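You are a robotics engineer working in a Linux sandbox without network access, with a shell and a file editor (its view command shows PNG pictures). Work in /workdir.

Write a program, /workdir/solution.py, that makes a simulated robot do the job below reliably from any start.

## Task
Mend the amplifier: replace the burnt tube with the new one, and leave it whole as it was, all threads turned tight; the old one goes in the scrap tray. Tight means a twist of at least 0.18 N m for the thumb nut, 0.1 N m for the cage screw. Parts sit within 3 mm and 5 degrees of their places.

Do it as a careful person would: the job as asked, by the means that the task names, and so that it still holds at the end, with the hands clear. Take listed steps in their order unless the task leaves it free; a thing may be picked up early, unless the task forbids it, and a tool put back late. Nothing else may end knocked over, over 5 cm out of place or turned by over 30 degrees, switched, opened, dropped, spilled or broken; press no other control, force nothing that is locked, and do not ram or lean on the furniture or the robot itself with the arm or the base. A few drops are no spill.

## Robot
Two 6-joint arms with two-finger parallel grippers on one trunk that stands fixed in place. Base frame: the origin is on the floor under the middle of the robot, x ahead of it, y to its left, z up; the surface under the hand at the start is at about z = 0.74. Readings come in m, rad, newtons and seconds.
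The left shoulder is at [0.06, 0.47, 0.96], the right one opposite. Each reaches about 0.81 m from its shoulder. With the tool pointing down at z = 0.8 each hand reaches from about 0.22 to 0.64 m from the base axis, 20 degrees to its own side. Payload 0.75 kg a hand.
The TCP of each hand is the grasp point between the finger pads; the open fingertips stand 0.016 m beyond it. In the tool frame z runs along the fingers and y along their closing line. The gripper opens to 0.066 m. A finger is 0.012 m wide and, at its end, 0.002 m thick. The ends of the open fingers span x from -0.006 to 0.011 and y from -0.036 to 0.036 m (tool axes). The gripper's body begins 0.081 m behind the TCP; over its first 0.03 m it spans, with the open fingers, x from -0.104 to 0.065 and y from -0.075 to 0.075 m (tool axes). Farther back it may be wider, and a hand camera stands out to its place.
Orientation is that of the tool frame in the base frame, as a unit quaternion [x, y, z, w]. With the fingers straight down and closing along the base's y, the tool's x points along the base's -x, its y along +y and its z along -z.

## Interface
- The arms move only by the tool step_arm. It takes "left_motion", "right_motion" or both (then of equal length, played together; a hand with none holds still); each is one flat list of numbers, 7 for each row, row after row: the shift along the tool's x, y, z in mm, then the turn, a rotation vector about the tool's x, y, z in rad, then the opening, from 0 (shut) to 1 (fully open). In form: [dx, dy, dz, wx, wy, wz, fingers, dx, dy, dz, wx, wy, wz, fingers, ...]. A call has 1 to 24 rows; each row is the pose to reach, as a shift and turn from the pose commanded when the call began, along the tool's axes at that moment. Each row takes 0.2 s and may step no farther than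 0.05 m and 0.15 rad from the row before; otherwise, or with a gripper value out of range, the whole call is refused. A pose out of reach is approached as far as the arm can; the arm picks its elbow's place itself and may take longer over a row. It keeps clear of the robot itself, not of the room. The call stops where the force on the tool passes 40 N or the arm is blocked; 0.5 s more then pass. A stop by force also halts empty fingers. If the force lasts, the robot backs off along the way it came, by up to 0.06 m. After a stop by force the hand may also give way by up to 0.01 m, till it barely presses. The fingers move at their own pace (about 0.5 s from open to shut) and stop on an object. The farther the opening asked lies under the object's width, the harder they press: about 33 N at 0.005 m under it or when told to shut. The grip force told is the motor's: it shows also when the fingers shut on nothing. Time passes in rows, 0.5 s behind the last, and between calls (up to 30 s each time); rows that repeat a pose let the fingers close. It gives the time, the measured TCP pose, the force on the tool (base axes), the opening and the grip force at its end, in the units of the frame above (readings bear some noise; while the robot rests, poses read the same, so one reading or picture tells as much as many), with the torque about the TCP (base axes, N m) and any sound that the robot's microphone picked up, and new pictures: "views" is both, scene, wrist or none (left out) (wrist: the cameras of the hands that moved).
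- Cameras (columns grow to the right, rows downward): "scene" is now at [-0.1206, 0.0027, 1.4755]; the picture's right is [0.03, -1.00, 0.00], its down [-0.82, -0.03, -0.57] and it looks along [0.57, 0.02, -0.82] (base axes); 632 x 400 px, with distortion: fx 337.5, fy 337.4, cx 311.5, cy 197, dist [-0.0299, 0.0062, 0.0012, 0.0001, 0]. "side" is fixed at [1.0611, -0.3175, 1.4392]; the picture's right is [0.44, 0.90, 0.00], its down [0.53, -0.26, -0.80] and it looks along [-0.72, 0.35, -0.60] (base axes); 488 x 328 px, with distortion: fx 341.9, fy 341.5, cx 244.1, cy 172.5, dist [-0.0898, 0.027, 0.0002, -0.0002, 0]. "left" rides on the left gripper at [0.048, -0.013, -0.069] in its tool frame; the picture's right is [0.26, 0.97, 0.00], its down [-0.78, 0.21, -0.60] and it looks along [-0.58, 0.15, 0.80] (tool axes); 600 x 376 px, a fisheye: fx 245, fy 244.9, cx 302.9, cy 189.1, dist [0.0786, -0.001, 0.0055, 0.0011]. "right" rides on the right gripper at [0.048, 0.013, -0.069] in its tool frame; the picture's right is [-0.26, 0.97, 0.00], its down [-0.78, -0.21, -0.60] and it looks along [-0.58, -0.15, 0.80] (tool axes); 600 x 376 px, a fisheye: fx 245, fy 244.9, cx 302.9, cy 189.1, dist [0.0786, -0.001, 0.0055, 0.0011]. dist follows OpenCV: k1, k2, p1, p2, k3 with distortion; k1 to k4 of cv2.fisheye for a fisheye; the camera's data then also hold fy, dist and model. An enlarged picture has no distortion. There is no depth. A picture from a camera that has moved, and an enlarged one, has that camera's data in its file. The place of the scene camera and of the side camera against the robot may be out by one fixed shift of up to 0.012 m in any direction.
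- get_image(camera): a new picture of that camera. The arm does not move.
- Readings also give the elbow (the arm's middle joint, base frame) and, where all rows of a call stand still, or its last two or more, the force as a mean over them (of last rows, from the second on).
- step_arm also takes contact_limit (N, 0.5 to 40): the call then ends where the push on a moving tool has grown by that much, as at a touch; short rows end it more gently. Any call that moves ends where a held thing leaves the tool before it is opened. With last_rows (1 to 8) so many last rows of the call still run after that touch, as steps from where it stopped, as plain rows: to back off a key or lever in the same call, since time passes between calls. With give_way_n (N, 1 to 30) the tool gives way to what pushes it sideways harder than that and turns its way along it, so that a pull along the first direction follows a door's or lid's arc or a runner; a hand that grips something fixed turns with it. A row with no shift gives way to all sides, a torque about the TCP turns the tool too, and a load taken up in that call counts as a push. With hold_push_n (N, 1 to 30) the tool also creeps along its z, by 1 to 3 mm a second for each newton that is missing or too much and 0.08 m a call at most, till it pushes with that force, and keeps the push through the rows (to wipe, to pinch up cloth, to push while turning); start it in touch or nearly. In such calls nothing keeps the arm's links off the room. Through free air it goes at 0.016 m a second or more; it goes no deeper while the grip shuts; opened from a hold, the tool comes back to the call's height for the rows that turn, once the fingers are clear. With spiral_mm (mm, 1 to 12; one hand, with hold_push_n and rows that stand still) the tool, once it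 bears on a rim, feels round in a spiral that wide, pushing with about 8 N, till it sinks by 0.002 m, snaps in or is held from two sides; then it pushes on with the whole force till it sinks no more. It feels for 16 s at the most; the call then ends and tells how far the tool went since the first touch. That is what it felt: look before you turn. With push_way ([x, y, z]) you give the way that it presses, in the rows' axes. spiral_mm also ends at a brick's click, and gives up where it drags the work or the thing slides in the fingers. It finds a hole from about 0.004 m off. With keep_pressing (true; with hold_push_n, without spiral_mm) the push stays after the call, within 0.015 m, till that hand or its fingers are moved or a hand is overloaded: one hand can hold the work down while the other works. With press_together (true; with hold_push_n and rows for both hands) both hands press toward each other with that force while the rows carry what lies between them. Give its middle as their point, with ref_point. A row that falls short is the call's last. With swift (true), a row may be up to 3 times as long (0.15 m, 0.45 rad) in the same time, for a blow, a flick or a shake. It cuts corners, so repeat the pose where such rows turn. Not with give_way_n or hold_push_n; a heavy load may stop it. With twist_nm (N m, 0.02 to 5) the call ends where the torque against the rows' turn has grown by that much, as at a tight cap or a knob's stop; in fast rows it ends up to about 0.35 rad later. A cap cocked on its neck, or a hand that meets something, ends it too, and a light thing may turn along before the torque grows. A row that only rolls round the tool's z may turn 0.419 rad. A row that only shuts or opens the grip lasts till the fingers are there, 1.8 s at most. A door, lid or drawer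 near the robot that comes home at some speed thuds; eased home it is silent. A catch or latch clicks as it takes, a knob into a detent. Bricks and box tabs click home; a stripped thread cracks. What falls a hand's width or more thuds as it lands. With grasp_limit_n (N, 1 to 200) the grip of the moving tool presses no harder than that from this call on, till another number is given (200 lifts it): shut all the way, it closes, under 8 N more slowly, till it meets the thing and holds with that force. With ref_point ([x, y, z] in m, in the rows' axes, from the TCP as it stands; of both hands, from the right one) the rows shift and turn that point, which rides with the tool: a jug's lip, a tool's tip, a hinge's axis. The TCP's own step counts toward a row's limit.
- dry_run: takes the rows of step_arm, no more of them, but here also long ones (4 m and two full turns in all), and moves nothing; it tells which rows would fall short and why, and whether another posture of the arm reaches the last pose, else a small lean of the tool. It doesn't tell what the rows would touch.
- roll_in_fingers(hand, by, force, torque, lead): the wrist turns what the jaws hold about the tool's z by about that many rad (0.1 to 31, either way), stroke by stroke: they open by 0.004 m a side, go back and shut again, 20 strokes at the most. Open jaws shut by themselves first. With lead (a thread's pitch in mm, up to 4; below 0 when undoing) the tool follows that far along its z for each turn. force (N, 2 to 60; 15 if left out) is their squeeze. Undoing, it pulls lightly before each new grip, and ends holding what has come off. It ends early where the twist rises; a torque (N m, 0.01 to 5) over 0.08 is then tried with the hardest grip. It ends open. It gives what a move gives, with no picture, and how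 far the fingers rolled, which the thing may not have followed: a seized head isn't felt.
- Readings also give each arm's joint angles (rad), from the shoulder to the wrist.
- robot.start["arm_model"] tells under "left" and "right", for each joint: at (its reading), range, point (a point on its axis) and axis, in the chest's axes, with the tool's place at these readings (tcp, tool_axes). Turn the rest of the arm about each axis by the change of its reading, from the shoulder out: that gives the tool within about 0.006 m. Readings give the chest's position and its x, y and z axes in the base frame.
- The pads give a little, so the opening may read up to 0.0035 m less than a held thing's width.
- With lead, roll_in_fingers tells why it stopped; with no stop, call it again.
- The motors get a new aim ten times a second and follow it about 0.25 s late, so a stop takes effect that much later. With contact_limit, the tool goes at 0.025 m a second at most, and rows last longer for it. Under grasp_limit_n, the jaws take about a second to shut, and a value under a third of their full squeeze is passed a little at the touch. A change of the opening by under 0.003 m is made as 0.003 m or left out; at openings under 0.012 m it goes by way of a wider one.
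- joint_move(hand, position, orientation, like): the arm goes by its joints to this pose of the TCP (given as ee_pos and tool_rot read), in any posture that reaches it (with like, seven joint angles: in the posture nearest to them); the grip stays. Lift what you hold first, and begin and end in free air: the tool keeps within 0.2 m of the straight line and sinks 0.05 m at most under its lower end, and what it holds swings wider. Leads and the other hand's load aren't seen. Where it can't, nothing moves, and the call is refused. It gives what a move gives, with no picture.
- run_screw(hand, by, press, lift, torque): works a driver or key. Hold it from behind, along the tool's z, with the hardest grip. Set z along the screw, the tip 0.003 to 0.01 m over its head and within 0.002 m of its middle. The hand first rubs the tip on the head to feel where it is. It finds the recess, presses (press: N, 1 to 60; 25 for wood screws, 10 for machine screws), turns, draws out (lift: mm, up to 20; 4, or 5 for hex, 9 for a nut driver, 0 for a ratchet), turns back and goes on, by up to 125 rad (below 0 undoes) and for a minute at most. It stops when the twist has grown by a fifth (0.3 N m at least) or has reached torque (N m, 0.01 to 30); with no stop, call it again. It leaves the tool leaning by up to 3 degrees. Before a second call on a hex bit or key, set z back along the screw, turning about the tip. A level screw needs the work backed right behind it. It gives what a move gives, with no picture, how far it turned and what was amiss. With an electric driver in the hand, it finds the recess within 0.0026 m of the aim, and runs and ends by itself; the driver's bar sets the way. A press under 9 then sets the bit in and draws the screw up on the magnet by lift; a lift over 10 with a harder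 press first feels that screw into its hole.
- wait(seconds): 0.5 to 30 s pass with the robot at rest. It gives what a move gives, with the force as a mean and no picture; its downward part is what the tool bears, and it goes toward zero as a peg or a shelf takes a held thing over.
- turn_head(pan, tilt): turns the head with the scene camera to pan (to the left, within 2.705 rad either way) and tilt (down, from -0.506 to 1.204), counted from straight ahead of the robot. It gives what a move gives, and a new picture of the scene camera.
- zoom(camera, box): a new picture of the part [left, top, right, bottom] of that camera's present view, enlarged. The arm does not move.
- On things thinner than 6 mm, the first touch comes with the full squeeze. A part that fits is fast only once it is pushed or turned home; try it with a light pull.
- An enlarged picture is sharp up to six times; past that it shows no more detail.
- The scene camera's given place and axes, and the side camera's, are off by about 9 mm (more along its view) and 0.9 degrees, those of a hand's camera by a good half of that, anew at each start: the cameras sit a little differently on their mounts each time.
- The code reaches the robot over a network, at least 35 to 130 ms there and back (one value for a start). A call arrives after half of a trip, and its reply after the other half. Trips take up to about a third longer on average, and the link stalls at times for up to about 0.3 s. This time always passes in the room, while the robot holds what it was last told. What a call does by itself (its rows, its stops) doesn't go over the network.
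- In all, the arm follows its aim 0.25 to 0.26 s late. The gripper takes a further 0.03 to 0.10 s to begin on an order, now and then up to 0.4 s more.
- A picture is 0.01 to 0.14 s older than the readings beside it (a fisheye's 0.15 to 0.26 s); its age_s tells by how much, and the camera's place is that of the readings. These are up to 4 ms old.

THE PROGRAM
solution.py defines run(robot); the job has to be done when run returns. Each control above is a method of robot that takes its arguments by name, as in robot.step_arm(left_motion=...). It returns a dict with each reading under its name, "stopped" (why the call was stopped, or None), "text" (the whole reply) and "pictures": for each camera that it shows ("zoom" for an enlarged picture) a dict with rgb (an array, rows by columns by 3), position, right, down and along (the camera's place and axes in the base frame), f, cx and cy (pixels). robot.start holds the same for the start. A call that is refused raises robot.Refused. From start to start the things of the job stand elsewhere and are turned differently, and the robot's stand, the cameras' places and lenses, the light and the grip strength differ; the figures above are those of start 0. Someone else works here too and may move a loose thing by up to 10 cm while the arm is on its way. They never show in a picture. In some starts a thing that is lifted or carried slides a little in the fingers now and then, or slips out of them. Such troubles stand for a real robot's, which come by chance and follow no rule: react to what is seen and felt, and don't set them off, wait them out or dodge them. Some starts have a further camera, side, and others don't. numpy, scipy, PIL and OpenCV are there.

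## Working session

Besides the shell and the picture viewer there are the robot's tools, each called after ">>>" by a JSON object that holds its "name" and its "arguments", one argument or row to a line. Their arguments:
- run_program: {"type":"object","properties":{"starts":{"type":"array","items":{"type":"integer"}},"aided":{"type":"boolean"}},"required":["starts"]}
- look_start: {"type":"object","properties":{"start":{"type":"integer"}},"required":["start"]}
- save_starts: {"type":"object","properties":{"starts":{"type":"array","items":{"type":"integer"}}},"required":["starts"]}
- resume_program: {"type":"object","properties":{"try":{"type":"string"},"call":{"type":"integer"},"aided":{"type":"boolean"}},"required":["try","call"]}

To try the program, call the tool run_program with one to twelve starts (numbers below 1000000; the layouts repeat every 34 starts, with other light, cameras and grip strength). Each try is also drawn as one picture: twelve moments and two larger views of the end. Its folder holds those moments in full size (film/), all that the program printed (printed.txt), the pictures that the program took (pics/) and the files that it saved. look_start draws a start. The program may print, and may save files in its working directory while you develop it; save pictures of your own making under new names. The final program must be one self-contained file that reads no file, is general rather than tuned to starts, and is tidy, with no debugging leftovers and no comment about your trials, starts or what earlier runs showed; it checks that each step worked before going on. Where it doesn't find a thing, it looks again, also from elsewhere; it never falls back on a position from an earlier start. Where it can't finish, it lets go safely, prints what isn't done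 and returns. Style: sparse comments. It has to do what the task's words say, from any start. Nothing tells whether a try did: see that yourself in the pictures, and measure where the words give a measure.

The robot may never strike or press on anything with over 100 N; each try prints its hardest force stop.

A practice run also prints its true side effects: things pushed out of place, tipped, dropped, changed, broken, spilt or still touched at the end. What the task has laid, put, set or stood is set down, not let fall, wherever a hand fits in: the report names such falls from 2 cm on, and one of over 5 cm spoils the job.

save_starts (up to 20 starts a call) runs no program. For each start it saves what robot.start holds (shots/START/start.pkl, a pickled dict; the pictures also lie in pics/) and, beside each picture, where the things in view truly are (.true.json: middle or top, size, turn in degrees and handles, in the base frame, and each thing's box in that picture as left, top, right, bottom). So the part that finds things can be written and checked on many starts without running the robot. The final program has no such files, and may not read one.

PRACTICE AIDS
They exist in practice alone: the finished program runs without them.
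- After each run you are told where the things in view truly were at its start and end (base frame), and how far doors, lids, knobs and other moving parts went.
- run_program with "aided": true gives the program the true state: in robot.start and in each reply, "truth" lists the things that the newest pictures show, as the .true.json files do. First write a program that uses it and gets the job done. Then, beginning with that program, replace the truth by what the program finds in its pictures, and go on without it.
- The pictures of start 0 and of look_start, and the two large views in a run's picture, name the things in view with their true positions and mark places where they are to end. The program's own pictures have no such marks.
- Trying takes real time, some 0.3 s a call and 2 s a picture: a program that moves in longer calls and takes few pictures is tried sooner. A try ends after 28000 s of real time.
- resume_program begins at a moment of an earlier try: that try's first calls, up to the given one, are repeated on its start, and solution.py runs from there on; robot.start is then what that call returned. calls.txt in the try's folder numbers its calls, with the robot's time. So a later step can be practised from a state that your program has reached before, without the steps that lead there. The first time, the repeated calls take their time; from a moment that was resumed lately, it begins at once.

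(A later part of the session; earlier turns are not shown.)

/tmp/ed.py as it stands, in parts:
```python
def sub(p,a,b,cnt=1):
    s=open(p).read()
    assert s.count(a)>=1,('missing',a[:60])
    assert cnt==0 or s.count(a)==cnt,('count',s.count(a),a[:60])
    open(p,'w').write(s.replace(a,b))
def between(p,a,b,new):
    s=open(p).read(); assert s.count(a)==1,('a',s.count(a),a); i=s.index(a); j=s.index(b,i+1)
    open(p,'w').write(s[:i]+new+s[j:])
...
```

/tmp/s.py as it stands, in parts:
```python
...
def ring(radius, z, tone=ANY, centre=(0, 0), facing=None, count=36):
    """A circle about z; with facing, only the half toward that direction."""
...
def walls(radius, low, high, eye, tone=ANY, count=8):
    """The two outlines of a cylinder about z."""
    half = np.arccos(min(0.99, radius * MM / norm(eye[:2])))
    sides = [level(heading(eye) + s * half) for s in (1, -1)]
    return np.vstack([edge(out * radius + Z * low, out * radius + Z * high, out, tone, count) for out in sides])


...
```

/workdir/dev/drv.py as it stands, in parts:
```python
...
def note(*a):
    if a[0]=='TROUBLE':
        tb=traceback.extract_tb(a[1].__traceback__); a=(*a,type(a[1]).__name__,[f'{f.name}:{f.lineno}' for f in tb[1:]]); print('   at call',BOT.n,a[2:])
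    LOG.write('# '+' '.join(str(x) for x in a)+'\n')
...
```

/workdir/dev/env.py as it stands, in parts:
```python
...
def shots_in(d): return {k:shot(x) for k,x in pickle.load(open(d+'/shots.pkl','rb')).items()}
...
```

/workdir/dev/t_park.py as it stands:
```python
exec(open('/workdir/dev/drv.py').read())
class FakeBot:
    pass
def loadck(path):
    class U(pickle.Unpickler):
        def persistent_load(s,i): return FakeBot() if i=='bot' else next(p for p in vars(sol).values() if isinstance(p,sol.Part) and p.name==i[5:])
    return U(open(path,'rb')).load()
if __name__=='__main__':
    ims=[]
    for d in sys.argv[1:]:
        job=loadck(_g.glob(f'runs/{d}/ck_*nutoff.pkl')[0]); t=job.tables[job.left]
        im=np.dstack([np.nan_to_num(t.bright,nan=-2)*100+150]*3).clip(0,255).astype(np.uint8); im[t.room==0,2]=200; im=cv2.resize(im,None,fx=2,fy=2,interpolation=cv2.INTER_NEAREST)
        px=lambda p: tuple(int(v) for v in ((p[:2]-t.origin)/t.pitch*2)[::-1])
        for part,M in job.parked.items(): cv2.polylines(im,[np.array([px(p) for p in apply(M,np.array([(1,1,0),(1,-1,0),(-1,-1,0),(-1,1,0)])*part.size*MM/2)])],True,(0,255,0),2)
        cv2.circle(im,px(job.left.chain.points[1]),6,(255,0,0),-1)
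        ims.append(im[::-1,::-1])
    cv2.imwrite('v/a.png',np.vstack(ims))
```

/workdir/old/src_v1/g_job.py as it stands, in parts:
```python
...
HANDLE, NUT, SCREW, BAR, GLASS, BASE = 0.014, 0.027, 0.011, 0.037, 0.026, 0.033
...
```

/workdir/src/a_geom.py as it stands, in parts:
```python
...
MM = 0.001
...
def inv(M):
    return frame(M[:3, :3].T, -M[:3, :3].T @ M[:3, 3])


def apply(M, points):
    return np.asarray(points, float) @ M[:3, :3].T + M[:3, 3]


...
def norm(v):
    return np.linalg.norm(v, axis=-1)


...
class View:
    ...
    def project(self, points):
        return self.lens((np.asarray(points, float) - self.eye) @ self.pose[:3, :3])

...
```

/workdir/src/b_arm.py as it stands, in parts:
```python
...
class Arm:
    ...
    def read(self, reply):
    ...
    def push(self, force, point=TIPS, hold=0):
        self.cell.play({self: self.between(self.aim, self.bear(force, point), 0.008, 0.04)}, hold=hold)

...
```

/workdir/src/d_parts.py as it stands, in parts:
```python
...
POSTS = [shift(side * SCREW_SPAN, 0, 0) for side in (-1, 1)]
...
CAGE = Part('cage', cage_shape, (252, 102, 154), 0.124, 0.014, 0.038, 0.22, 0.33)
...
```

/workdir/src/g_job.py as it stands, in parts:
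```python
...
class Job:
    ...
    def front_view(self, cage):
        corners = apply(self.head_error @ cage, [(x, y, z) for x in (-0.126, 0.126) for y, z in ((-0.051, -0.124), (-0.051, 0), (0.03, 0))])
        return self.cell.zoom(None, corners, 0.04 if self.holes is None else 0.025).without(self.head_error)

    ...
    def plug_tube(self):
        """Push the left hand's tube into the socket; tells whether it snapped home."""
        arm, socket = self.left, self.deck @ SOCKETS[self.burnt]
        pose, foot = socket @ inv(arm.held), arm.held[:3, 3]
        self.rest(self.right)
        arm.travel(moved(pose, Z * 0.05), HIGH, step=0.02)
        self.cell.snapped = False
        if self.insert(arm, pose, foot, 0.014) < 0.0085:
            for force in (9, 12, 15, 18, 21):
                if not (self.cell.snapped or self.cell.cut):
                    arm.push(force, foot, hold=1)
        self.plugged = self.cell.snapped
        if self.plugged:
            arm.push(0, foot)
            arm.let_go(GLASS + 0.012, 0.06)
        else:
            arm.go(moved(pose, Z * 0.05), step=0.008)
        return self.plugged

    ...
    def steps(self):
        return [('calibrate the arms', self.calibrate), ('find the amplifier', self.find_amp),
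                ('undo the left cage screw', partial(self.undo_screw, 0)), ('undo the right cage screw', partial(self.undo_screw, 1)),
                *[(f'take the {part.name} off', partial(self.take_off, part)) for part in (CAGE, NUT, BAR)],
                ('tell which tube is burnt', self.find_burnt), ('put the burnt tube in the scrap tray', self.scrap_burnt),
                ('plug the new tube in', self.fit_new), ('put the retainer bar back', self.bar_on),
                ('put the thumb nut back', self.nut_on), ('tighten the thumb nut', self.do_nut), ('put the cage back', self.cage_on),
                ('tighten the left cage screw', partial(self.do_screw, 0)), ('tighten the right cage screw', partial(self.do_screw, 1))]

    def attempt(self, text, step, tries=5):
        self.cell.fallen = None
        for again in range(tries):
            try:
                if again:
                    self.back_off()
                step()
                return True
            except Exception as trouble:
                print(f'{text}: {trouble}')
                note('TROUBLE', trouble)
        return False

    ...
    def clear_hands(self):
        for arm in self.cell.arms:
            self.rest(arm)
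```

```bash
cd /workdir; L=runs/090_start589/log.txt; awk '/===== baron/,0' $L | grep "^# fit.*\(nut\|bar\)_shape\|# rise\|# head\|# tipped\|=====\|feel_in\|TROUBLE" | cut -c1-200 | head -90; grep -n "# head \|# rise \|# seat" $L | head -8
```

```text
# ===== baron
# fit1301 bar_shape v=3 at [279.5 150.3 752. ] moved [-1.4  1.3  0. ] [0.  0.  1.1] merit 0.54
# fit1302 bar_shape v=3 at [279.7 150.5 752. ] moved [-0.3  0.5  0. ] [ 0.   0.  -0.5] merit 0.54
# fit1303 bar_shape v=3 at [524.9 322.1 752. ] moved [-4.1 -4.9  0. ] [0.  0.  3.6] merit 0.04
# fit1304 bar_shape v=3 at [497.6 300.1 752. ] moved [1.6 9.1 0. ] [0.  0.  1.2] merit 0.06
# fit1305 bar_shape v=3 at [651.3 337.  752. ] moved [-0.7  1.   0. ] [0.  0.  0.4] merit 0.05
# fit1306 bar_shape v=1 at [281.5 149.8 752.6] moved [ 0.  -0.6  0.5] [0. 0. 0.] merit 0.46
# fit1307 bar_shape v=1 at [281.3 150.6 754.8] moved [-0.1  0.2  2.6] [ 2.  -0.7 -0. ] merit 0.51
# fit1308 bar_shape v=1 at [408.8 -13.  937. ] moved [-0.   0.3 -0.8] [0. 0. 0.] merit 0.42
# fit1309 bar_shape v=1 at [408.8 -13.1 936.5] moved [-0.   0.2 -1.3] [0.7 0.  0. ] merit 0.45
656 1170.8 l feel_in<insert<put_over_stud n=2 tip=[406.7 -14.9 877.5] tilt=[  0.2 -15.3] q6=-0.698 bend=0.75 w=36.7 sq=33 F=[-8.1  9.9 -5.1] the left tool went since the first touch: [-0.0024, 0.0018,
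# fit1310 bar_shape v=1 at [407.6 -10.8 887.8] moved [ 0.  -0.   0.1] [0. 0. 0.] merit 0.40
# fit1311 bar_shape v=1 at [407.5 -10.6 887.9] moved [-0.   0.2  0.3] [0.7 0.  0. ] merit 0.40
# ===== nuton
# fit1312 nut_shape v=3 at [399.9 179.8 740. ] moved [-1.  0.  0.] [0. 0. 0.] merit 0.78
# fit1313 nut_shape v=3 at [400. 180. 740.] moved [0. 0. 0.] [0. 0. 0.] merit 0.78
# fit1314 nut_shape v=3 at [392.4 379.3 740. ] moved [1.4 4.3 0. ] [0. 0. 0.] merit 0.27
# fit1315 nut_shape v=3 at [564.4 -65.7 740. ] moved [ 2.4 -5.7  0. ] [0. 0. 0.] merit 0.30
# fit1316 nut_shape v=3 at [560.6 -19.6 740. ] moved [1.6 1.4 0. ] [0. 0. 0.] merit 0.20
# fit1317 nut_shape v=1 at [400.5 181.9 741.2] moved [-0.6  0.2 -0.1] [0. 0. 0.] merit 0.82
# fit1318 nut_shape v=1 at [399.9 181.7 741.6] moved [-1.2  0.1  0.3] [-0.  1. -0.] merit 0.82
# fit1319 nut_shape v=1 at [408.8 -14.5 930.6] moved [-0.2  0.2  0.1] [0. 0. 0.] merit 0.77
# fit1320 nut_shape v=1 at [408.9 -14.7 930.5] moved [-0.1  0.   0. ] [-0.4 -0.3  0. ] merit 0.77
686 1221.1 l feel_in<insert<put_over_stud n=2 tip=[409.8 -16.6 898.1] tilt=[ 7.1 -9.7] q6=0.002 bend=0.65 w=25.3 sq=33 F=[-12.7  19.   -5.4] the left tool went since the first touch: [-0.0023, 0.0033,
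# fit1321 nut_shape v=1 at [410.1 -15.3 892. ] moved [ 1.4 -1.9 -1.2] [0. 0. 0.] merit 0.64
# fit1322 nut_shape v=1 at [407.7 -12.1 894.6] moved [-1.   1.3  1.4] [5.9 4.  0. ] merit 0.82
# ===== nuttight
# fit1323 nut_shape v=1 at [407.6 -12.3 887.4] moved [-1.3  1.8  0. ] [0. 0. 0.] merit 0.78
# fit1324 nut_shape v=1 at [407.8 -11.9 887.4] moved [-1.1  2.1  0. ] [0. 0. 0.] merit 0.82
# fit1325 nut_shape v=1 at [406.7 -12.  887.4] moved [-2.2  2.1  0. ] [0. 0. 0.] merit 0.84
# fit1326 nut_shape v=1 at [407.6 -12.2 887.5] moved [ 0.3 -0.2  0. ] [0. 0. 0.] merit 0.79
# fit1327 nut_shape v=1 at [407.8 -11.8 887.5] moved [0.4 0.2 0. ] [0. 0. 0.] merit 0.82
# fit1328 nut_shape v=1 at [406.7 -12.  887.5] moved [-0.7  0.1  0. ] [0. 0. 0.] merit 0.85
# rise [-1.5813  2.0483  0.0346]
# ===== cageon
# heads 1.54 [[-1.8, -7.8, 148.0], [-0.0, -8.6, 152.1]] [1.1 0.2 0.3]
# heads 1.59 [[0.5, -5.3, 36.3], [1.8, -4.6, 39.3]] [ 0.8  0.4 -0.3]
# heads 1.62 [[-0.5, -2.3, 11.5], [0.4, -0.6, 13.1]] [ 0.4  0.5 -0.5]
# heads 1.61 [[-0.0, -1.5, 20.3], [0.8, -1.5, 21.0]] [0.2 0.1 0.1]
# heads 1.61 [[-1.2, -1.9, 14.9], [-0.3, -2.1, 15.5]] [ 0.2 -0.1  0. ]
# heads 1.62 [[0.8, 1.7, 15.8], [1.8, 1.4, 16.8]] [0.3 0.2 0.2]
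# heads 1.61 [[-2.0, 1.1, 13.6], [-1.1, 2.1, 13.6]] [ 0.  -0.1 -0.3]
# heads 1.6 [[0.3, -0.6, 20.8], [1.4, -2.3, 21.1]] [ 0.1 -0.1  0.4]
# heads 1.62 [[-0.4, -0.2, 17.1], [0.7, 0.7, 17.2]] [ 0.   0.1 -0.1]
# heads 1.61 [[-0.5, 0.2, 11.7], [0.6, 0.5, 12.3]] [ 0.2  0.1 -0.1]
# heads 1.61 [[-0.9, 1.8, 7.9], [1.0, 2.4, 8.9]] [ 0.3  0.2 -0.1]
# tipped [np.False_, np.False_]
# heads 1.59 [[-0.7, 1.9, 8.1], [1.7, 3.3, 8.4]] [ 0.1  0.1 -0.2]
# tipped [np.False_, np.False_]
# heads 1.58 [[-0.7, 2.9, 7.8], [1.9, 4.7, 8.0]] [ 0.1 -0.1 -0.1]
# tipped [np.False_, np.True_]
# heads 1.6 [[-0.9, 0.1, 14.2], [1.5, 3.6, 12.3]] [-0.5 -1.1 -0.1]
# heads 1.62 [[-1.1, -0.4, 20.1], [0.9, 2.0, 16.8]] [-0.8 -0.4  0.1]
# heads 1.61 [[-1.1, -0.3, 16.9], [0.8, 1.6, 14.4]] [-0.7 -0.3  0. ]
# heads 1.61 [[-1.1, -0.3, 16.7], [1.0, 0.4, 16.5]] [-0.  -0.1  0.5]
# heads 1.62 [[-1.4, 0.8, 12.4], [0.8, 1.3, 11.6]] [-0.2 -0.1  0.4]
# heads 1.55 [[-1.7, 0.3, 8.7], [1.0, 3.5, 8.3]] [-0.1 -0.1  0.3]
# tipped [np.False_, np.False_]
# heads 1.54 [[-0.9, 0.1, 8.1], [1.2, 3.6, 8.0]] [-0.  -0.3  0.2]
# tipped [np.False_, np.False_]
# heads 1.52 [[-0.9, 0.5, 7.7], [1.1, 3.7, 7.8]] [ 0.  -0.3  0.2]
# tipped [np.False_, np.False_]
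# heads 1.53 [[-0.7, 0.9, 7.6], [1.1, 3.7, 7.8]] [ 0.  -0.4  0.1]
# tipped [np.False_, np.False_]
# heads 1.55 [[-0.5, 1.5, 7.6], [1.3, 4.0, 7.7]] [ 0.  -0.5  0.2]
# tipped [np.False_, np.False_]
# heads 1.6 [[-0.3, -0.4, 14.7], [1.2, 1.0, 13.1]] [-0.4 -1.1 -0.2]
# heads 1.6 [[-1.6, 0.6, 17.1], [-0.3, -0.8, 13.9]] [-0.8 -0.3  0.6]
# heads 1.62 [[-1.3, 1.1, 12.0], [0.3, 0.6, 9.2]] [-0.7 -0.3  0.5]
# heads 1.6 [[-0.5, 1.2, 9.9], [0.6, 1.8, 8.0]] [-0.5 -0.4  0.4]
# tipped [np.False_, np.False_]
# heads 1.61 [[-0.2, 1.8, 9.6], [0.6, 1.9, 8.0]] [-0.4 -0.3  0.4]
# tipped [np.False_, np.False_]
# heads 1.59 [[-0.2, 3.4, 8.2], [0.8, 2.6, 7.7]] [-0.1 -0.6  0.2]
# tipped [np.False_, np.False_]
# heads 1.56 [[-0.3, 3.5, 8.1], [0.8, 3.2, 7.6]] [-0.1 -0.6  0.3]
# tipped [np.False_, np.False_]
# heads 1.56 [[0.2, 3.2, 8.5], [0.7, 4.2, 7.4]] [-0.3 -0.7  0.3]
# tipped [np.False_, np.True_]
# heads 1.6 [[2.7, 1.5, 18.6], [2.5, 1.9, 17.6]] [-0.3 -1.3  0.3]
# heads 1.61 [[-1.5, 0.8, 17.8], [-1.8, -0.3, 13.6]] [-1.1 -0.4  0.7]
# heads 1.58 [[-0.9, 1.2, 11.8], [-0.4, 2.2, 7.7]] [-1.1 -0.5  0.5]
# heads 1.6 [[-0.6, -1.1, 15.7], [-0.8, -2.8, 17.0]] [0.3 0.2 1. ]
# heads 1.61 [[-0.4, -1.1, 10.2], [-0.8, -2.6, 11.6]] [0.4 0.1 1. ]
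# heads 1.62 [[-0.9, -0.1, 18.6], [-0.9, -1.5, 18.6]] [-0.   0.3  0.6]
# heads 1.6 [[-2.0, 0.0, 12.9], [-2.0, -2.3, 13.1]] [0.1 0.4 0.7]
# heads 1.27 [[0.1, 4.1, 7.5], [0.7, 8.2, 7.4]] [-0.  -0.5 -0. ]
# heads 1.32 [[0.7, 0.7, 7.4], [1.7, 9.2, 7.3]] [-0.  -0.5 -0.7]
953 1601.8 l feel_in<cage_on<attempt n=2 tip=[405.4 -57.5 942.5] tilt=[  4.2 -45.2] q6=-1.316 bend=1.21 w=13.8 sq=33 F=[ 12.6 -16.2   7.8] the left tool went since the first touch: [-0.007, -0.0042, -
# heads 1.64 [[6.1, -11.1, 3.7], [5.4, 4.9, 3.1]] [-0.3  3.8 -3.8]
573:# seat (0.8138858328262965, 0.8216120054324468) [ 0.658  11.1623 14.6995  0.5327  2.6848  0.9612]
1073:# seat (0.8099735859367583, 0.8130756053659651) [-0.2444  0.0255  0.0863  0.6219 -2.2247  2.3352]
1091:# head [0. 0. 0.]
1169:# rise [ 0.4043 -0.0582  5.849 ]
1187:# head [0. 0. 0.]
1257:# rise [-0.1561  0.2069  6.5863]
2277:# rise [-1.5813  2.0483  0.0346]
2613:# head [1.7987 6.6506 4.0268]
```

```bash
cd /workdir; sed -n '/def lower/,$p' src/b_arm.py; sed -n 1,65p src/d_parts.py; sed -n 92,119p src/d_parts.py
```

```text
    def lower(self, pose, beyond=0.0, point=TIPS, step=3 * MM):
        """Go on down from a hover, aiming beyond a pose; tells how far above the pose the hand has stayed."""
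        self.drive(self.between(self.aim, self.aim_for(self.above(pose, -beyond, point)), step), hold=1)
        return self.height(point) - apply(pose, point)[2]

    def feel_in(self, force=8):
        """Press down and feel round in a spiral till the held thing sinks."""
        self.cell.play({self: [self.aim] * 2}, hold_push_n=force, spiral_mm=4, push_way=(-self.pose[2, :3]).tolist())
        self.aim, self.adrift = self.q.copy(), True

    def height(self, point=TIPS):
        return apply(self.pose, point)[2]

    def bear(self, force, point=TIPS):
        """The aim at which the hand stays where it is and pushes down with a force (up, below zero)."""
        way = -np.sign(self.chain.jacobian(self.q)[1][2]) * [0, 1, 1, 0, 0, 0]
        return self.q + self.sag(self.q, -Z * force, point) + way * BAND * np.clip(force / 2, -1, 1)

    def push(self, force, point=TIPS, hold=0):
        self.cell.play({self: self.between(self.aim, self.bear(force, point), 0.008, 0.04)}, hold=hold)

    def route(self, *poses, step=0.03, turn=0.12):
        path, last = [], self.q
        for pose in poses:
            q = self.need(pose)
            path += self.between(last, q, step, turn)
            last = q
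        path = self.led(path)
        return self.between(self.aim, path[0], 0.035, 0.13) + path[1:]

    def drive(self, path, hold=0):
        """Play aims that have to be followed to their end."""
        for _ in range(5):
            row = self.cell.play({self: path}, hold)
            if not self.cell.cut:
                return
            # Near full stretch the joints' friction alone can read as a blow.
            if self.q[2] - self.chain.straight > 0.75:
                break
            rest = path[min(row, len(path)) - 1:]
            path = self.between(self.aim, rest[0]) + rest[1:]
        raise Trouble(self.cell.cut)

    def go(self, *poses, step=0.03, hold=0):
        self.drive(self.route(*poses, step=step), hold)

    def travel(self, pose, over, step=0.03, hold=0):
        """Up, across with the fingertips no lower than over, and down."""
        stops = [self.raised(M, over - apply(M, TIPS)[2]) for M in (self.pose, pose) if apply(M, TIPS)[2] < over - 0.003]
        if self.adrift:
            if self.height() < over - 0.003:
                self.go(stops.pop(0), step=step)
            self.cell.anchor(self, self.q + self.sag(self.q))
        if norm((pose - self.pose)[:3, 3]) > 0.1:
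            self.bias = np.zeros(3)
        self.go(*stops, pose, step=step, hold=hold)

    def set_grip(self, width):
        self.grip = float(np.clip(width / OPEN, 0, 1))
        if width:
            self.load, self.held = np.zeros(3), None
        self.cell.play({self: [self.aim]})

    def let_go(self, opening, height=0.04):
        self.set_grip(opening)
        self.go(self.above(self.pose, height), step=0.012)

    def holds(self, width):
        """Whether the fingers are shut on something of about that width."""
        return self.squeeze > 5 and width - 4 * MM < self.width < width + 2 * MM

    def between(self, a, b, step=0.03, turn=0.12):
        """Joint values along the straight line from joints a to joints b."""
        A, B = self.chain.forward(a), self.chain.forward(b)
        count = max(norm(B[:3, 3] - A[:3, 3]) / step, np.abs(b - a).max() / turn, 1)
        while True:
            path = []
            for t in np.linspace(0, 1, int(np.ceil(count)) + 1)[1:]:
                q = a + (b - a) * t
                line = frame(self.chain.forward(q)[:3, :3], A[:3, 3] + (B[:3, 3] - A[:3, 3]) * t)
                exact = self.chain.solve(line, q)
                path.append(exact if self.chain.margin(exact) > 0 else q)
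            poses = [A] + [self.chain.forward(q) for q in path]
            steps = np.array([gap(P, Q) for P, Q in zip(poses, poses[1:])])
            if norm(steps[:, :3]).max() < 0.04 and norm(steps[:, 3:]).max() < 0.135:
                return path
            count *= 1.25


class Cell:
    """The robot: both arms and the head camera."""

    def __init__(self, robot):
        self.robot, self.cut, self.snapped, self.fallen = robot, '', False, None
        self.arms = self.left, self.right = Arm(self, 'left'), Arm(self, 'right')
        self.head = View(robot.start['pictures']['scene'])

    def call(self, name, **arguments):
        reply = getattr(self.robot, name)(**arguments)
        if 'left_ee_pos' in reply:
            self.snapped |= any(line.startswith('heard') and 'snap' in line for line in reply['text'].splitlines())
            for arm in self.arms:
                arm.read(reply)
        return reply

    def play(self, paths, hold=0, **options):
        """Send joint aims to one or both arms; tells the number of the last row that was begun."""
        length = max(len(p) for p in paths.values()) + hold
        paths = {arm: list(p) + [p[-1]] * (length - len(p)) for arm, p in paths.items()}
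        for i in range(0, length, 24):
            rows = {f'{arm.side}_motion': arm.rows(p[i:i + 24], arm.grip) for arm, p in paths.items()}
            reply = self.call('step_arm', **rows, **options)
            self.cut = (reply['stopped'] or 'out of reach' * ('out of reach' in reply['text'])).split(';')[0]
            for arm, p in paths.items():
                arm.aim = arm.q.copy() if self.cut else p[i:i + 24][-1].copy()
                arm.adrift |= bool(self.cut)
            for arm in self.arms:
                if arm.held is not None and (arm.width < 0.004 or f'({arm.side} hand): the held thing left' in self.cut):
                    raise Lost(arm)
            if self.cut:
                return i + int(row[1] if (row := re.search(r'row (\d+)', self.cut)) else 1)
        return length

    def anchor(self, arm, q):
        """Give the arm an absolute aim, so that the aim is known again."""
        M = arm.chain.forward(q)
        self.call('joint_move', hand=arm.side, position=M[:3, 3].tolist(),
                  orientation=Rotation.from_matrix(M[:3, :3]).as_quat().tolist(), like=np.insert(q, 2, 0).tolist())
        arm.aim, arm.adrift = q.copy(), False

    def turn_head(self, left, downward):
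        along = self.head.pose[:3, 2]
        self.head = View(self.call('turn_head', pan=float(heading(along) + left), tilt=float(downward - np.arcsin(along[2])))['pictures']['scene'])

    def look(self, arm):
        view = View(self.call('get_image', camera=arm.side)['pictures'][arm.side], arm)
        view.tube = arm.held
        return view

    def zoom(self, arm, points, radius=0.0):
        """An enlarged picture, by a hand or else by the head, that holds balls of a radius round the points."""
        lens, eye, camera = (arm.lens, arm.pose @ arm.mount, arm.side) if arm else (self.head, self.head.pose, 'scene')
        points = np.atleast_2d(points)[:, None] + radius * np.vstack([eye[:3, :2].T, -eye[:3, :2].T])
        uv = lens.lens(apply(inv(eye), points.reshape(-1, 3)))
        low, high = np.clip(uv.min(0), 0, lens.size - 30), np.clip(uv.max(0), 30, lens.size)
        high = np.maximum(high, low + 30)
        reply = self.call('zoom', camera=camera, box=[int(v) for v in (*low, *high)])
        return View(reply['pictures']['zoom'], arm)


# ---------------------------------------------------------------- the parts

TABLE = 0.74
STRAP = 0.92
SCREW_SPAN = 0.108
BARS = 11.3  # mm between the cage's bars

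# Places in the amplifier's axes: the origin is on the cage's strap, x runs to the right and y to the back.
POSTS = [shift(side * SCREW_SPAN, 0, 0) for side in (-1, 1)]
STUD = shift(-0.024, 0, -0.035)
SOCKETS = [shift(x, 0, -0.108) for x in (-0.06, 0.012)]


def screw_shape(eye):
    """A screw's head, with its underside at z = 0."""
    return np.vstack([ring(4.1, 4.0), ring(5.5, 2.6, LIGHT, facing=eye)])


def head_shape(eye):
    """The bright top of a screw's head, from afar."""
    return ring(5, 3, LIGHT)


def cage_shape(eye):
    """The top of the cage, with the strap at z = 0."""
    return np.vstack([edge((side * 45, s * 12, 0), (side * 124, s * 12, 0), count=18) for s in (1, -1) for side in (1, -1)]
                     + [oblong(252, 100, -2, count=30), oblong(77, 13, 29, count=12)]
                     + [ring(4.6, 3.5, LIGHT, (side * 108, 0), count=16) for side in (1, -1)])


def cage_face(eye):
    """Axes (along, out, up) and sizes of the cage's front or right end, whichever faces the eye."""
    return (np.array([Y, X, Z]), 51, 126) if eye[0] > -eye[1] else (np.array([X, -Y, Z]), 126, 51)


def cage_frame_shape(eye):
    """The rims and corners of a face of the cage, and its top."""
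    axes, half, out = cage_face(eye)
    rims = [edge((4 - half, y, z) @ axes, (half - 4, y, z) @ axes, s * Z, DARK, 30) for y, z, s in ((out, -10, -1), (out, -124, -1), (out - 3, -112, 1))]
    corners = [edge((s * (half - 0.5), out - 1, -4) @ axes, (s * (half - 0.5), out - 1, -122) @ axes, s * axes[0], DARK, 24) for s in (1, -1)]
    strap = [edge((side * 55, s * 12, 0), (side * 124, s * 12, 0)) for s in (1, -1) for side in (1, -1)]
    top = [edge((-120, s * 51, -2), (120, s * 51, -2), count=24) for s in (1, -1) if half < out]
    return np.vstack(rims + corners + strap + top)


def cage_face_shape(eye):
    axes, half, out = cage_face(eye)
    last = 9 if half > out else 3.5
    bars = [edge((x + s, out - 1.5, -16) @ axes, (x + s, out - 1.5, -104) @ axes, s * axes[0], DARK, 7)
            for x in np.arange(-last, last + 1) * BARS for s in (1, -1)]
    return np.vstack([cage_frame_shape(eye), *bars])


def nut_shape(eye):
    """The thumb nut, with its underside at z = 0."""
    return np.vstack([ring(13.3, 16, count=48), ring(3.3, 16, count=20)])


def bar_shape(eye):
    """The retainer bar, with its top at z = 0."""
    return np.vstack([oblong(106, 36, 0, RED, count=22), ring(11, 0, -RED, (36, 0)), ring(11, 0, -RED, (-36, 0)), ring(3, 0, -RED, count=14)])


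    return np.vstack([edge((-205, 0, 0), (205, 0, 0), -Y, LIGHT, 32), *sides])


def amp_boxes(amp):
    return [box(amp, (280, 190, 56), (0, 36, -152)), box(amp, (250, 72, 80), (0, 90, -84)),
            box(amp, (10, 10, 104), (-24, 0, -72)), box(amp, (34, 34, 84), (66, 0, -82)),
            *[box(amp @ post, (14, 14, 122), (0, 0, -63)) for post in POSTS]]


@dataclass(frozen=True)
class Part:
    """A part that is taken off and parked."""
    name: str
    shape: object
    size: tuple       # mm
    origin: float     # height of its origin over its foot
    grip: float       # width between the fingers
    margin: float     # bare table wanted round it
    distance: float   # distance wanted from other things
    merit: float      # the least merit of a true fit

    def boxes(self, pose):
        return [box(pose, self.size, (0, 0, self.size[2] / 2 - self.origin / MM))]


CAGE = Part('cage', cage_shape, (252, 102, 154), 0.124, 0.014, 0.038, 0.22, 0.33)
NUT = Part('thumb nut', nut_shape, (27, 27, 16), 0.0, 0.027, 0.05, 0.09, 0.42)
BAR = Part('retainer bar', bar_shape, (106, 36, 12), 0.012, 0.037, 0.04, 0.08, 0.27)
```

```bash
cd /workdir; sed -n '/^class Job/,/def look_round/p' src/g_job.py; ls runs/090_start589/pics/*zoom.png | head -3; grep -n "front_view" runs/090_start589/log.txt | head -8 | cut -c1-100; grep -n "front_view" runs/090_start582/log.txt | head -6 | cut -c1-100; sed -n '/^class View/,/def hides/p' src/a_geom.py; grep -n "def without" -A8 src/a_geom.py
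```

```text
class Job:
    def __init__(self, robot):
        self.cell = Cell(robot)
        self.left, self.right = self.cell.arms
        self.views, self.amp, self.tables, self.threads, self.tight, self.grips, self.homes, self.parked = ({} for _ in range(8))
        self.leaflet = self.deck = self.burnt = self.white = self.plugged = self.part = self.holes = self.heads = self.front = None
        self.head_error = self.end_error = np.eye(4)

    # ------------------------------------------------------------ getting to know the place

    def calibrate(self):
        cell, views = self.cell, []
        for arm in cell.arms:
            cell.anchor(arm, arm.q + arm.sag(arm.q))
        for k in range(len(CALIBRATION_POSES)):
            paths = {}
            for arm, index in zip(cell.arms, (k, k - 7)):
                x, y, z, yaw, *lean = CALIBRATION_POSES[index]
                paths[arm] = arm.route(frame(down(arm.sign * yaw, (arm.sign * lean[0], lean[1], 0)), (x, arm.sign * y, z)))
            cell.play(paths, hold=3)
            for arm in cell.arms:
                if arm.adrift:
                    cell.anchor(arm, arm.q + arm.sag(arm.q))
                views.append(cell.look(arm))
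        self.views = {arm: [view for view in views if view.owner is arm] for arm in cell.arms}
        masks = {arm: own_parts(own) for arm, own in self.views.items()}
        if fit_errors(cell.arms, views, pair_up(views, [features(view, masks[view.owner]) for view in views])) < 1500:
            raise Trouble('the pictures have too little in common')

    def rest(self, arm):
        arm.travel(frame(down(-0.5 * arm.sign), (0.3, 0.38 * arm.sign, 1.06)), HIGH + 0.03)

    def survey(self, arm):
        """New pictures of a hand's side of the table."""
        self.rest(self.right if arm is self.left else self.left)
        if arm.held is None:
            arm.set_grip(OPEN)
        views = []
        for x, y, yaw in SURVEY_POSES:
            upright = down(arm.sign * yaw)
            arm.travel(arm.leaned(frame(rot(upright[:, 1] * 0.3) @ upright, (x, arm.sign * y, 1.05))), HIGH + 0.03, hold=2)
            views.append(self.cell.look(arm))
        if arm.held is None:
            self.views[arm] = views
        return views

    def find_amp(self):
        amp, merit = find_cage(self.views[self.left] + self.views[self.right], STRAP)
        if merit < 0.04:
            for arm in self.cell.arms:
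                self.survey(arm)
            raise Trouble('the amplifier is not in sight')
        for arm in self.cell.arms:
            views = facing(self.views[arm], amp[:3, 3], 6)
            self.amp[arm] = fit(cage_shape, amp, views, (6, 6, 5), (0, 0, 2), 0.7)[0] if len(views) > 1 else amp
            self.tables[arm] = Table(self.views[arm], self.amp[arm])
        self.leaflet = find_leaflet(self.views.values(), amp)
        self.note_seat()

    def look_round(self, arm, shape, guess, top, radius):
runs/090_start589/pics/060_zoom.png
runs/090_start589/pics/063_zoom.png
runs/090_start589/pics/064_zoom.png
74:52 93.5 zoom zoom<front_view<note_seat 
574:53 93.5 zoom zoom<front_view<note_seat 
1270:181 364.4 zoom zoom<front_view<see_cage 
2313:788 1423.3 zoom zoom<front_view<see_cage 
2319:793 1430.9 zoom zoom<front_view<see_cage 
2335:802 1444.5 zoom zoom<front_view<see_cage 
2343:807 1450.1 zoom zoom<front_view<see_cage 
2347:810 1451.8 zoom zoom<front_view<see_cage 
76:53 95.8 zoom zoom<front_view<note_seat 
576:54 95.8 zoom zoom<front_view<note_seat 
1247:169 330.7 zoom zoom<front_view<see_cage 
1936:539 979.4 zoom zoom<front_view<see_cage 
1942:544 988.9 zoom zoom<front_view<see_cage 
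1950:549 994.1 zoom zoom<front_view<see_cage 
class View:
    """A picture with its lens; the owner turns the told camera pose into the true one."""

    tube = None

    def __init__(self, picture, owner=None):
        self.rgb = picture['rgb']
        self.size = np.array(self.rgb.shape[1::-1])
        self.focal = np.array([picture['f'], picture.get('fy', picture['f'])])
        self.centre = np.array([picture['cx'], picture['cy']])
        self.model, self.dist = picture.get('model'), picture.get('dist')
        axes = np.array([picture['right'], picture['down'], picture['along']]).T
        self.told = frame(square_up(axes), picture['position'])
        self.owner = owner
        if owner:
            self.joints, self.opening = owner.q.copy(), owner.width
        self.cache = {}
        self.update()

    def update(self):
        self.pose = self.owner.camera_pose(self) if self.owner else self.told
        self.eye = self.pose[:3, 3]
        self.tool = self.owner.pose_at(self.joints) if self.owner else None

    def without(self, error):
        """Move the camera so that it shows things where they are, not off by an error."""
        self.pose = inv(error) @ self.pose
        self.eye = self.pose[:3, 3]
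        return self

    @property
    def grey(self):
        return cv2.cvtColor(self.rgb, cv2.COLOR_RGB2GRAY).astype(np.float32)

    def hides(self, points):
199:    def without(self, error):
200-        """Move the camera so that it shows things where they are, not off by an error."""
201-        self.pose = inv(error) @ self.pose
202-        self.eye = self.pose[:3, 3]
203-        return self
204-
205-    @property
206-    def grey(self):
207-        return cv2.cvtColor(self.rgb, cv2.COLOR_RGB2GRAY).astype(np.float32)
```

```bash
cd /workdir; ls runs/090_start589/pics | grep zoom.png | tr '\n' ' ' | cut -c1-600; cat > /tmp/t6.py <<'E'
exec(open('/workdir/dev/t_park.py').read().split("if __name__")[0])
ims=[]
for n in (589,582):
    d=f'runs/090_start{n}'; S=shots_in(d); job=loadck(_g.glob(d+'/ck_*_amp.pkl')[0]); amp=job.amp[job.left]
    heads=[k for k,v in S.items() if v.tool is None]; print(n,heads[:8],[S[k].size for k in heads[:8]])
    row=[]
    for k in (heads[1],[h for h in heads if S[h].size[0]>0][4]):
        v=S[k]; im=v.rgb[...,::-1].copy()
        P=apply(amp,np.array([(x,y,z) for x in(-.14,.14) for y in(-.059,.131) for z in(-.124,-.18)]))
        for q in v.project(P): cv2.circle(im,(int(q[0]),int(q[1])),4,(0,255,0),1)
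        row.append(cv2.resize(im,(640,int(640*im.shape[0]/im.shape[1]))))
    h=max(r.shape[0] for r in row); ims.append(np.hstack([np.pad(r,((0,h-r.shape[0]),(0,0),(0,0))) for r in row]))
cv2.imwrite('v/a.png',np.vstack(ims))
E
rm -f v/a.png; python /tmp/t6.py
```

```text
060_zoom.png 063_zoom.png 064_zoom.png 073_zoom.png 075_zoom.png 077_zoom.png 1003_zoom.png 1004_zoom.png 1006_zoom.png 1007_zoom.png 1009_zoom.png 1010_zoom.png 1013_zoom.png 1014_zoom.png 1016_zoom.png 1017_zoom.png 1020_zoom.png 1021_zoom.png 1024_zoom.png 1025_zoom.png 1027_zoom.png 1028_zoom.png 1037_zoom.png 1039_zoom.png 1041_zoom.png 1072_zoom.png 1074_zoom.png 1076_zoom.png 1102_zoom.png 1104_zoom.png 1106_zoom.png 1131_zoom.png 1133_zoom.png 1135_zoom.png 1159_zoom.png 1161_zoom.png 1163_zoom.png 1170_zoom.png 1172_zoom.png 1174_zoom.png 1200_zoom.png 1202_zoom.png 1204_zoom.png 1231
589 [16, 17, 30, 100, 101, 120, 121, 123] [array([632, 396]), array([632, 396]), array([632, 396]), array([632, 396]), array([632, 396]), array([632, 396]), array([632, 396]), array([632, 396])]
582 [13, 14, 27, 65, 84, 85, 87, 89] [array([632, 396]), array([632, 396]), array([632, 396]), array([632, 396]), array([632, 396]), array([632, 396]), array([632, 396]), array([632, 396])]
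```

View /workdir/v/a.png

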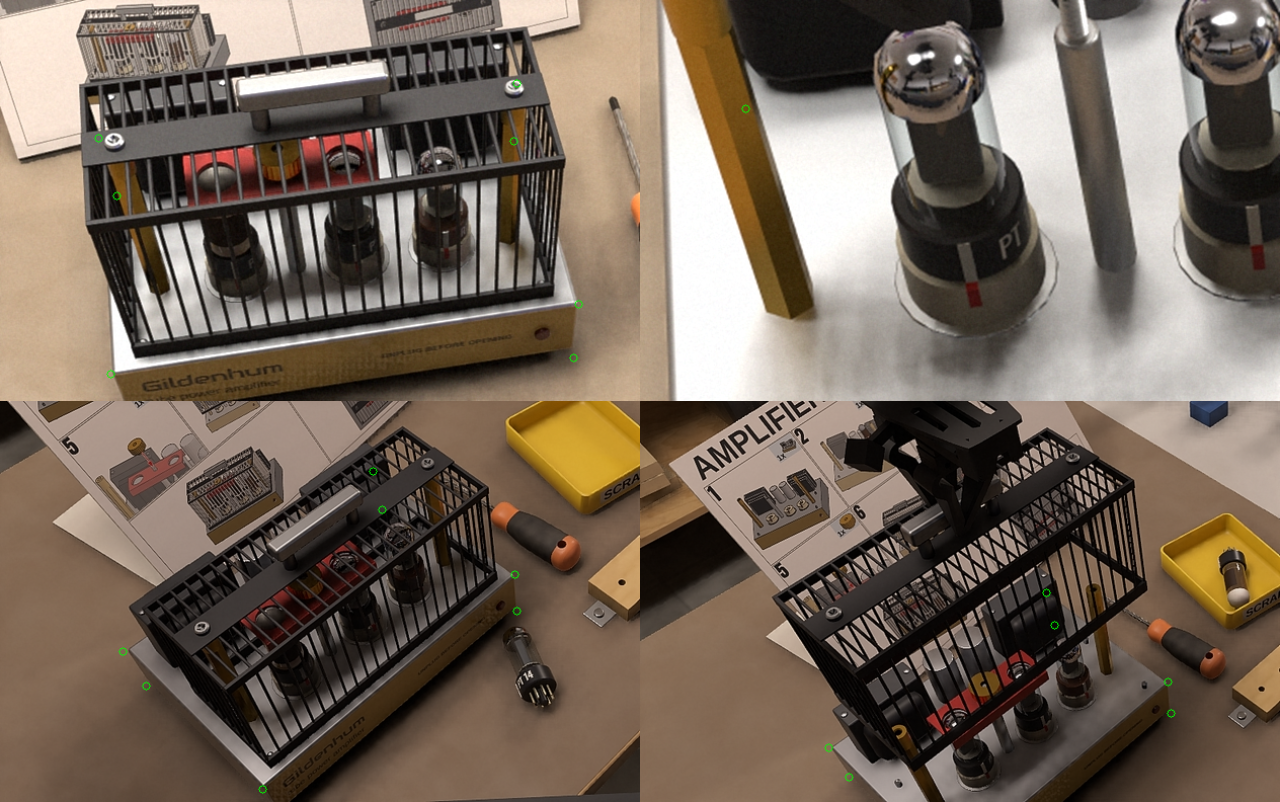

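```bash
cd /workdir; cat > /tmp/e4.py <<'E'
exec(open('/tmp/ed.py').read())
sub(D,'''def nut_shape(eye):''','''def posts_shape(eye):
    """The upper ends of the two brass posts that take the cage's screws."""
    parts = []
    for post in POSTS:
        rows = np.vstack([ring(6, -2, YELLOW, facing=-eye), ring(6, -2, facing=eye), ring(2.2, -2, DARK, count=16),
                          walls(6, -40, -5, eye - post[:3, 3], YELLOW, 10)])
        parts.append(rows + np.pad(post[:3, 3], (0, 9)))
    return np.vstack(parts)


def nut_shape(eye):''')
sub(G,"self.part = self.holes = self.heads = self.front = None","self.part = self.holes = self.heads = self.front = self.posts = None")
sub(G,'''    def look_round(self, arm, shape''','''    def follow_amp(self):
        """If the bare posts show that the amplifier has been nudged since the first look, move all that is known of it along."""
        self.clear_hands()
        amp = self.amp[self.left]
        view, (before, clear) = self.front_view(amp), self.posts or (amp, 0.0)
        fits = [fit(posts_shape, before, [view], (reach, reach, 0), (0, 0, reach / 3), 0.4) for reach in (2, 6, 15)]
        seen, merit = fits[int(np.argmax([merit - 0.02 * k for k, (_, merit) in enumerate(fits)]))]
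        move = seen @ inv(before)
        note('posts', round(merit, 2), ((apply(move, self.holes) - self.holes)[:, :2] * 1000).round(2).tolist())
        if self.posts is None:
            self.posts = seen, merit
        elif merit > 0.7 * clear and norm(apply(move, self.holes) - self.holes).max() > 0.7 * MM:
            self.posts, self.deck, self.holes = (seen, clear), move @ self.deck, apply(move, self.holes)
            self.amp, self.tight = ({key: move @ pose for key, pose in known.items()} for known in (self.amp, self.tight))
            self.homes = {part: (move @ pose, *more) for part, (pose, *more) in self.homes.items()}
            for thread in self.threads.values():
                thread.seat = apply(move, thread.seat)

    def look_round(self, arm, shape''')
sub(G,'''            for force in (9, 12, 15, 18, 21):
                if not (self.cell.snapped or self.cell.cut):
                    arm.push(force, foot, hold=1)
''','''            for force in (9, 12, 15, 18, 21, 24):
                if self.cell.snapped:
                    break
                arm.push(force, foot, hold=1)
                if self.cell.cut:
                    break
''')
between(G,"        return [('calibrate the arms'","    def attempt(",'''        follow = ('see whether the amplifier has moved', self.follow_amp)
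        take_off = lambda part: (f'take the {part.name} off', partial(self.take_off, part))
        return [('calibrate the arms', self.calibrate), ('find the amplifier', self.find_amp),
                ('undo the left cage screw', partial(self.undo_screw, 0)), ('undo the right cage screw', partial(self.undo_screw, 1)),
                take_off(CAGE), follow, take_off(NUT), follow, take_off(BAR),
                ('tell which tube is burnt', self.find_burnt), ('put the burnt tube in the scrap tray', self.scrap_burnt), follow,
                ('plug the new tube in', self.fit_new), follow, ('put the retainer bar back', self.bar_on),
                ('put the thumb nut back', self.nut_on), ('tighten the thumb nut', self.do_nut), follow, ('put the cage back', self.cage_on),
                ('tighten the left cage screw', partial(self.do_screw, 0)), ('tighten the right cage screw', partial(self.do_screw, 1))]

''')
E
cat /tmp/ed.py; python /tmp/e4.py; sed -n '/def steps/,/def back_off/p' src/g_job.py; cat src/h_run.py; sed -n 33,100p dev/drv.py | cut -c1-220; grep -n "wait" runs/090_start589/log.txt | cut -c1-40
```

```text
def sub(p,a,b,cnt=1):
    s=open(p).read()
    assert s.count(a)>=1,('missing',a[:60])
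    assert cnt==0 or s.count(a)==cnt,('count',s.count(a),a[:60])
    open(p,'w').write(s.replace(a,b))
def between(p,a,b,new):
    s=open(p).read(); assert s.count(a)==1,('a',s.count(a),a); i=s.index(a); j=s.index(b,i+1)
    open(p,'w').write(s[:i]+new+s[j:])
G='/workdir/src/g_job.py'; B='/workdir/src/b_arm.py'; E='/workdir/src/e_find.py'; T='/workdir/src/f_thread.py'; D='/workdir/src/d_parts.py'; A='/workdir/src/a_geom.py'
    def steps(self):
        follow = ('see whether the amplifier has moved', self.follow_amp)
        take_off = lambda part: (f'take the {part.name} off', partial(self.take_off, part))
        return [('calibrate the arms', self.calibrate), ('find the amplifier', self.find_amp),
                ('undo the left cage screw', partial(self.undo_screw, 0)), ('undo the right cage screw', partial(self.undo_screw, 1)),
                take_off(CAGE), follow, take_off(NUT), follow, take_off(BAR),
                ('tell which tube is burnt', self.find_burnt), ('put the burnt tube in the scrap tray', self.scrap_burnt), follow,
                ('plug the new tube in', self.fit_new), follow, ('put the retainer bar back', self.bar_on),
                ('put the thumb nut back', self.nut_on), ('tighten the thumb nut', self.do_nut), follow, ('put the cage back', self.cage_on),
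                ('tighten the left cage screw', partial(self.do_screw, 0)), ('tighten the right cage screw', partial(self.do_screw, 1))]

    def attempt(self, text, step, tries=5):
        self.cell.fallen = None
        for again in range(tries):
            try:
                if again:
                    self.back_off()
                step()
                return True
            except Exception as trouble:
                print(f'{text}: {trouble}')
                note('TROUBLE', trouble)
        return False

    def back_off(self):


def run(robot):
    job = Job(robot)
    steps = job.steps()
    while steps and job.attempt(*steps[0]):
        steps.pop(0)
    if steps:
        job.attempt('draw back', job.back_off, 1)
        job.attempt('set down what the hands hold', job.empty_hands)
    job.attempt('clear the hands', job.clear_hands)
    print('Not done: ' + '; '.join(text for text, _ in steps) if steps else 'The amplifier is mended.')
        if not hasattr(v,'vid'): v.vid=len(SHOTS); keep(v.vid,v)
    FITS.append(dict(name=name,guess=pose,pose=M,merit=q,views=[v.vid for v in views],shifts=shifts,turns=turns,grain=grain))
    return M,q
_place=sol.Arm.place
def place_logged(self,*a,**k):
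    m=_place(self,*a,**k); LOG.write(f'#   miss {(m*1000).round(1)} bias {(self.bias*1000).round(1)}\n'); return m
sol.Arm.place=place_logged
sol.fit=fit_logged; sol.note=note
def save(job,bot,name):
    class P(pickle.Pickler):
        def persistent_id(s,o): return 'bot' if o is bot else ('part:'+o.name if isinstance(o,sol.Part) else None)
    for vs in job.views.values():
        for v in vs: v.cache={}; v.__dict__.pop('fingers',None)
    with open(f'ck_{bot.clock:.1f}_{name}.pkl','wb') as f: P(f).dump(job)
class OldPart: pass
def restore(bot):
    n=start_no(); fs=[f for f in sorted(_g.glob(f'/workdir/runs/*_start{n}/ck_*.pkl')) if abs(float(os.path.basename(f).split('_')[1])-bot.clock)<1.2]
    class U(pickle.Unpickler):
        def persistent_load(s,i): return bot if i=='bot' else next(p for p in vars(sol).values() if isinstance(p,sol.Part) and p.name==i[5:])
        def find_class(s,m,n): return OldPart if n=='Part' else super().find_class(m,n)
    job=U(open(fs[-1],'rb')).load(); print('restored',fs[-1])
    for vs in job.views.values():
        for v in vs: v.__dict__.pop('vid',None)
    parts={p.name:p for p in vars(sol).values() if isinstance(p,sol.Part)}
    job.parked={parts[p.name]:M for p,M in job.parked.items()}
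    job.grips={parts[p.name]:M for p,M in getattr(job,'grips',{}).items()}
    job.homes={parts[p.name]:M for p,M in getattr(job,'homes',{}).items()}
    if job.amp: job.tables={a:sol.Table(job.views[a],job.amp[a]) for a in job.cell.arms}
    if not hasattr(job.cell,'head'): job.cell.head=View(pickle.load(open(f'/workdir/shots/{n}/start.pkl','rb'))['pictures']['scene'])
    if getattr(job,'leaflet',None) is None and job.amp: job.leaflet=sol.find_leaflet(job.views.values(),job.amp[job.left])
    for t in job.threads.values(): t.free=max(0,t.height-0.004)*(0.2+0.8*t.slope)
    job.cell.__dict__.setdefault('snapped',False); job.__dict__.setdefault('tight',{})
    for a in job.cell.arms:
        if not hasattr(a,'held'): a.held=None
        a.__dict__.setdefault('miss',np.zeros(3))
        if not hasattr(a,'bias'): a.bias=np.zeros(3); a.lead=np.zeros(6)
    return job
def stages(robot,names,after=None):
    global LOG,BOT
    LOG=open('log.txt','w'); os.makedirs('f',exist_ok=True); bot=BOT=Bot(robot); t0=time.time()
    job=bot.job=restore(bot) if bot.clock>0 else sol.Job(bot)
    try:
        for name in names:
            label=name if isinstance(name,str) else name.__name__
            note('=====',label); getattr(job,name)() if isinstance(name,str) else name(job)
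            job.cell.call('wait',seconds=0.5); save(job,bot,label); print(f'{label} ok t={bot.clock:.0f} n={bot.n} real={time.time()-t0:.0f}')
    except Exception as e:
        tb=traceback.extract_tb(e.__traceback__); print('FAILED',repr(e),f't={bot.clock:.0f} n={bot.n}',[f'{f.name}:{f.lineno}' for f in tb[1:]])
    finally:
        pickle.dump(SHOTS,open('shots.pkl','wb')); pickle.dump(FITS,open('fits.pkl','wb'))
def snap(job,tag,point=None,radius=0.16,names=()):
    """scene-camera picture (enlarged round a point) and the truth of named things"""
    cell=job.cell; os.makedirs('s',exist_ok=True)
    if not hasattr(job,'scene'): job.scene=View(pickle.load(open(f'/workdir/shots/{start_no()%34}/start.pkl','rb'))['pictures']['scene'])
    lens=job.scene; uv=lens.project(np.array(point)+radius*np.vstack([lens.pose[:3,:2].T*[[1],[0.7]],-lens.pose[:3,:2].T*[[1],[0.7]]]))
    r=cell.call('zoom',camera='scene',box=[int(v) for v in (*uv.min(0).clip(0),*np.minimum(uv.max(0),lens.size))]); cv2.imwrite(f's/{tag}.jpg',(255*(r['pictures']['zoom']['rgb'][...,::-1]/255.)**0.7).astype(np.uint8))
    note('snap',tag,[(t['name'],t['centre'],t['yaw'],t['tilt']) for t in r.get('truth') or [] if t['name'] in names])
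def hand(job,arm,tag,names=()):
    os.makedirs('s',exist_ok=True); r=job.cell.call('get_image',camera=arm.side); v=View(r['pictures'][arm.side],arm); keep(tag,v)
    cv2.imwrite(f's/{tag}.jpg',(255*(v.rgb[...,::-1]/255.)**0.7).astype(np.uint8))
    note('hand',tag,[(t['name'],t['centre'],t['yaw'],t['tilt']) for t in r.get('truth') or [] if t['name'] in names]); return v
NAMES=['cal','amp','u0','u1','cageoff','nutoff','baroff','which','scrap','new','baron','nuton','nuttight','cageon','d0','d1']
def full(robot,until=None,start=None):
    """the solution's own step loop, with logs and checkpoints"""
    global LOG,BOT
    LOG=open('log.txt','w'); os.makedirs('f',exist_ok=True); bot=BOT=Bot(robot); t0=time.time()
    job=bot.job=restore(bot) if bot.clock>0 else sol.Job(bot); job.__dict__.setdefault('done',0); line=[]
    if 'part' not in job.__dict__:
62:46 78.7 wait  
1074:54 106.7 wait  
1170:115 230.9 wait  
1258:172 346.2 wait  
1285:193 387.6 wait  
1566:394 711.4 wait  
1601:423 745.5 wait  
1611:431 756.5 wait  
1681:472 838.0 wait  
2079:631 1124.0 wait  stops so far: 2, t
2127:660 1174.6 wait  stops so far: 2, t
2174:689 1223.2 wait  stops so far: 2, t
2278:763 1374.9 wait  stops so far: 2, t
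2596:970 1633.6 wait  stops so far: 2, t
```

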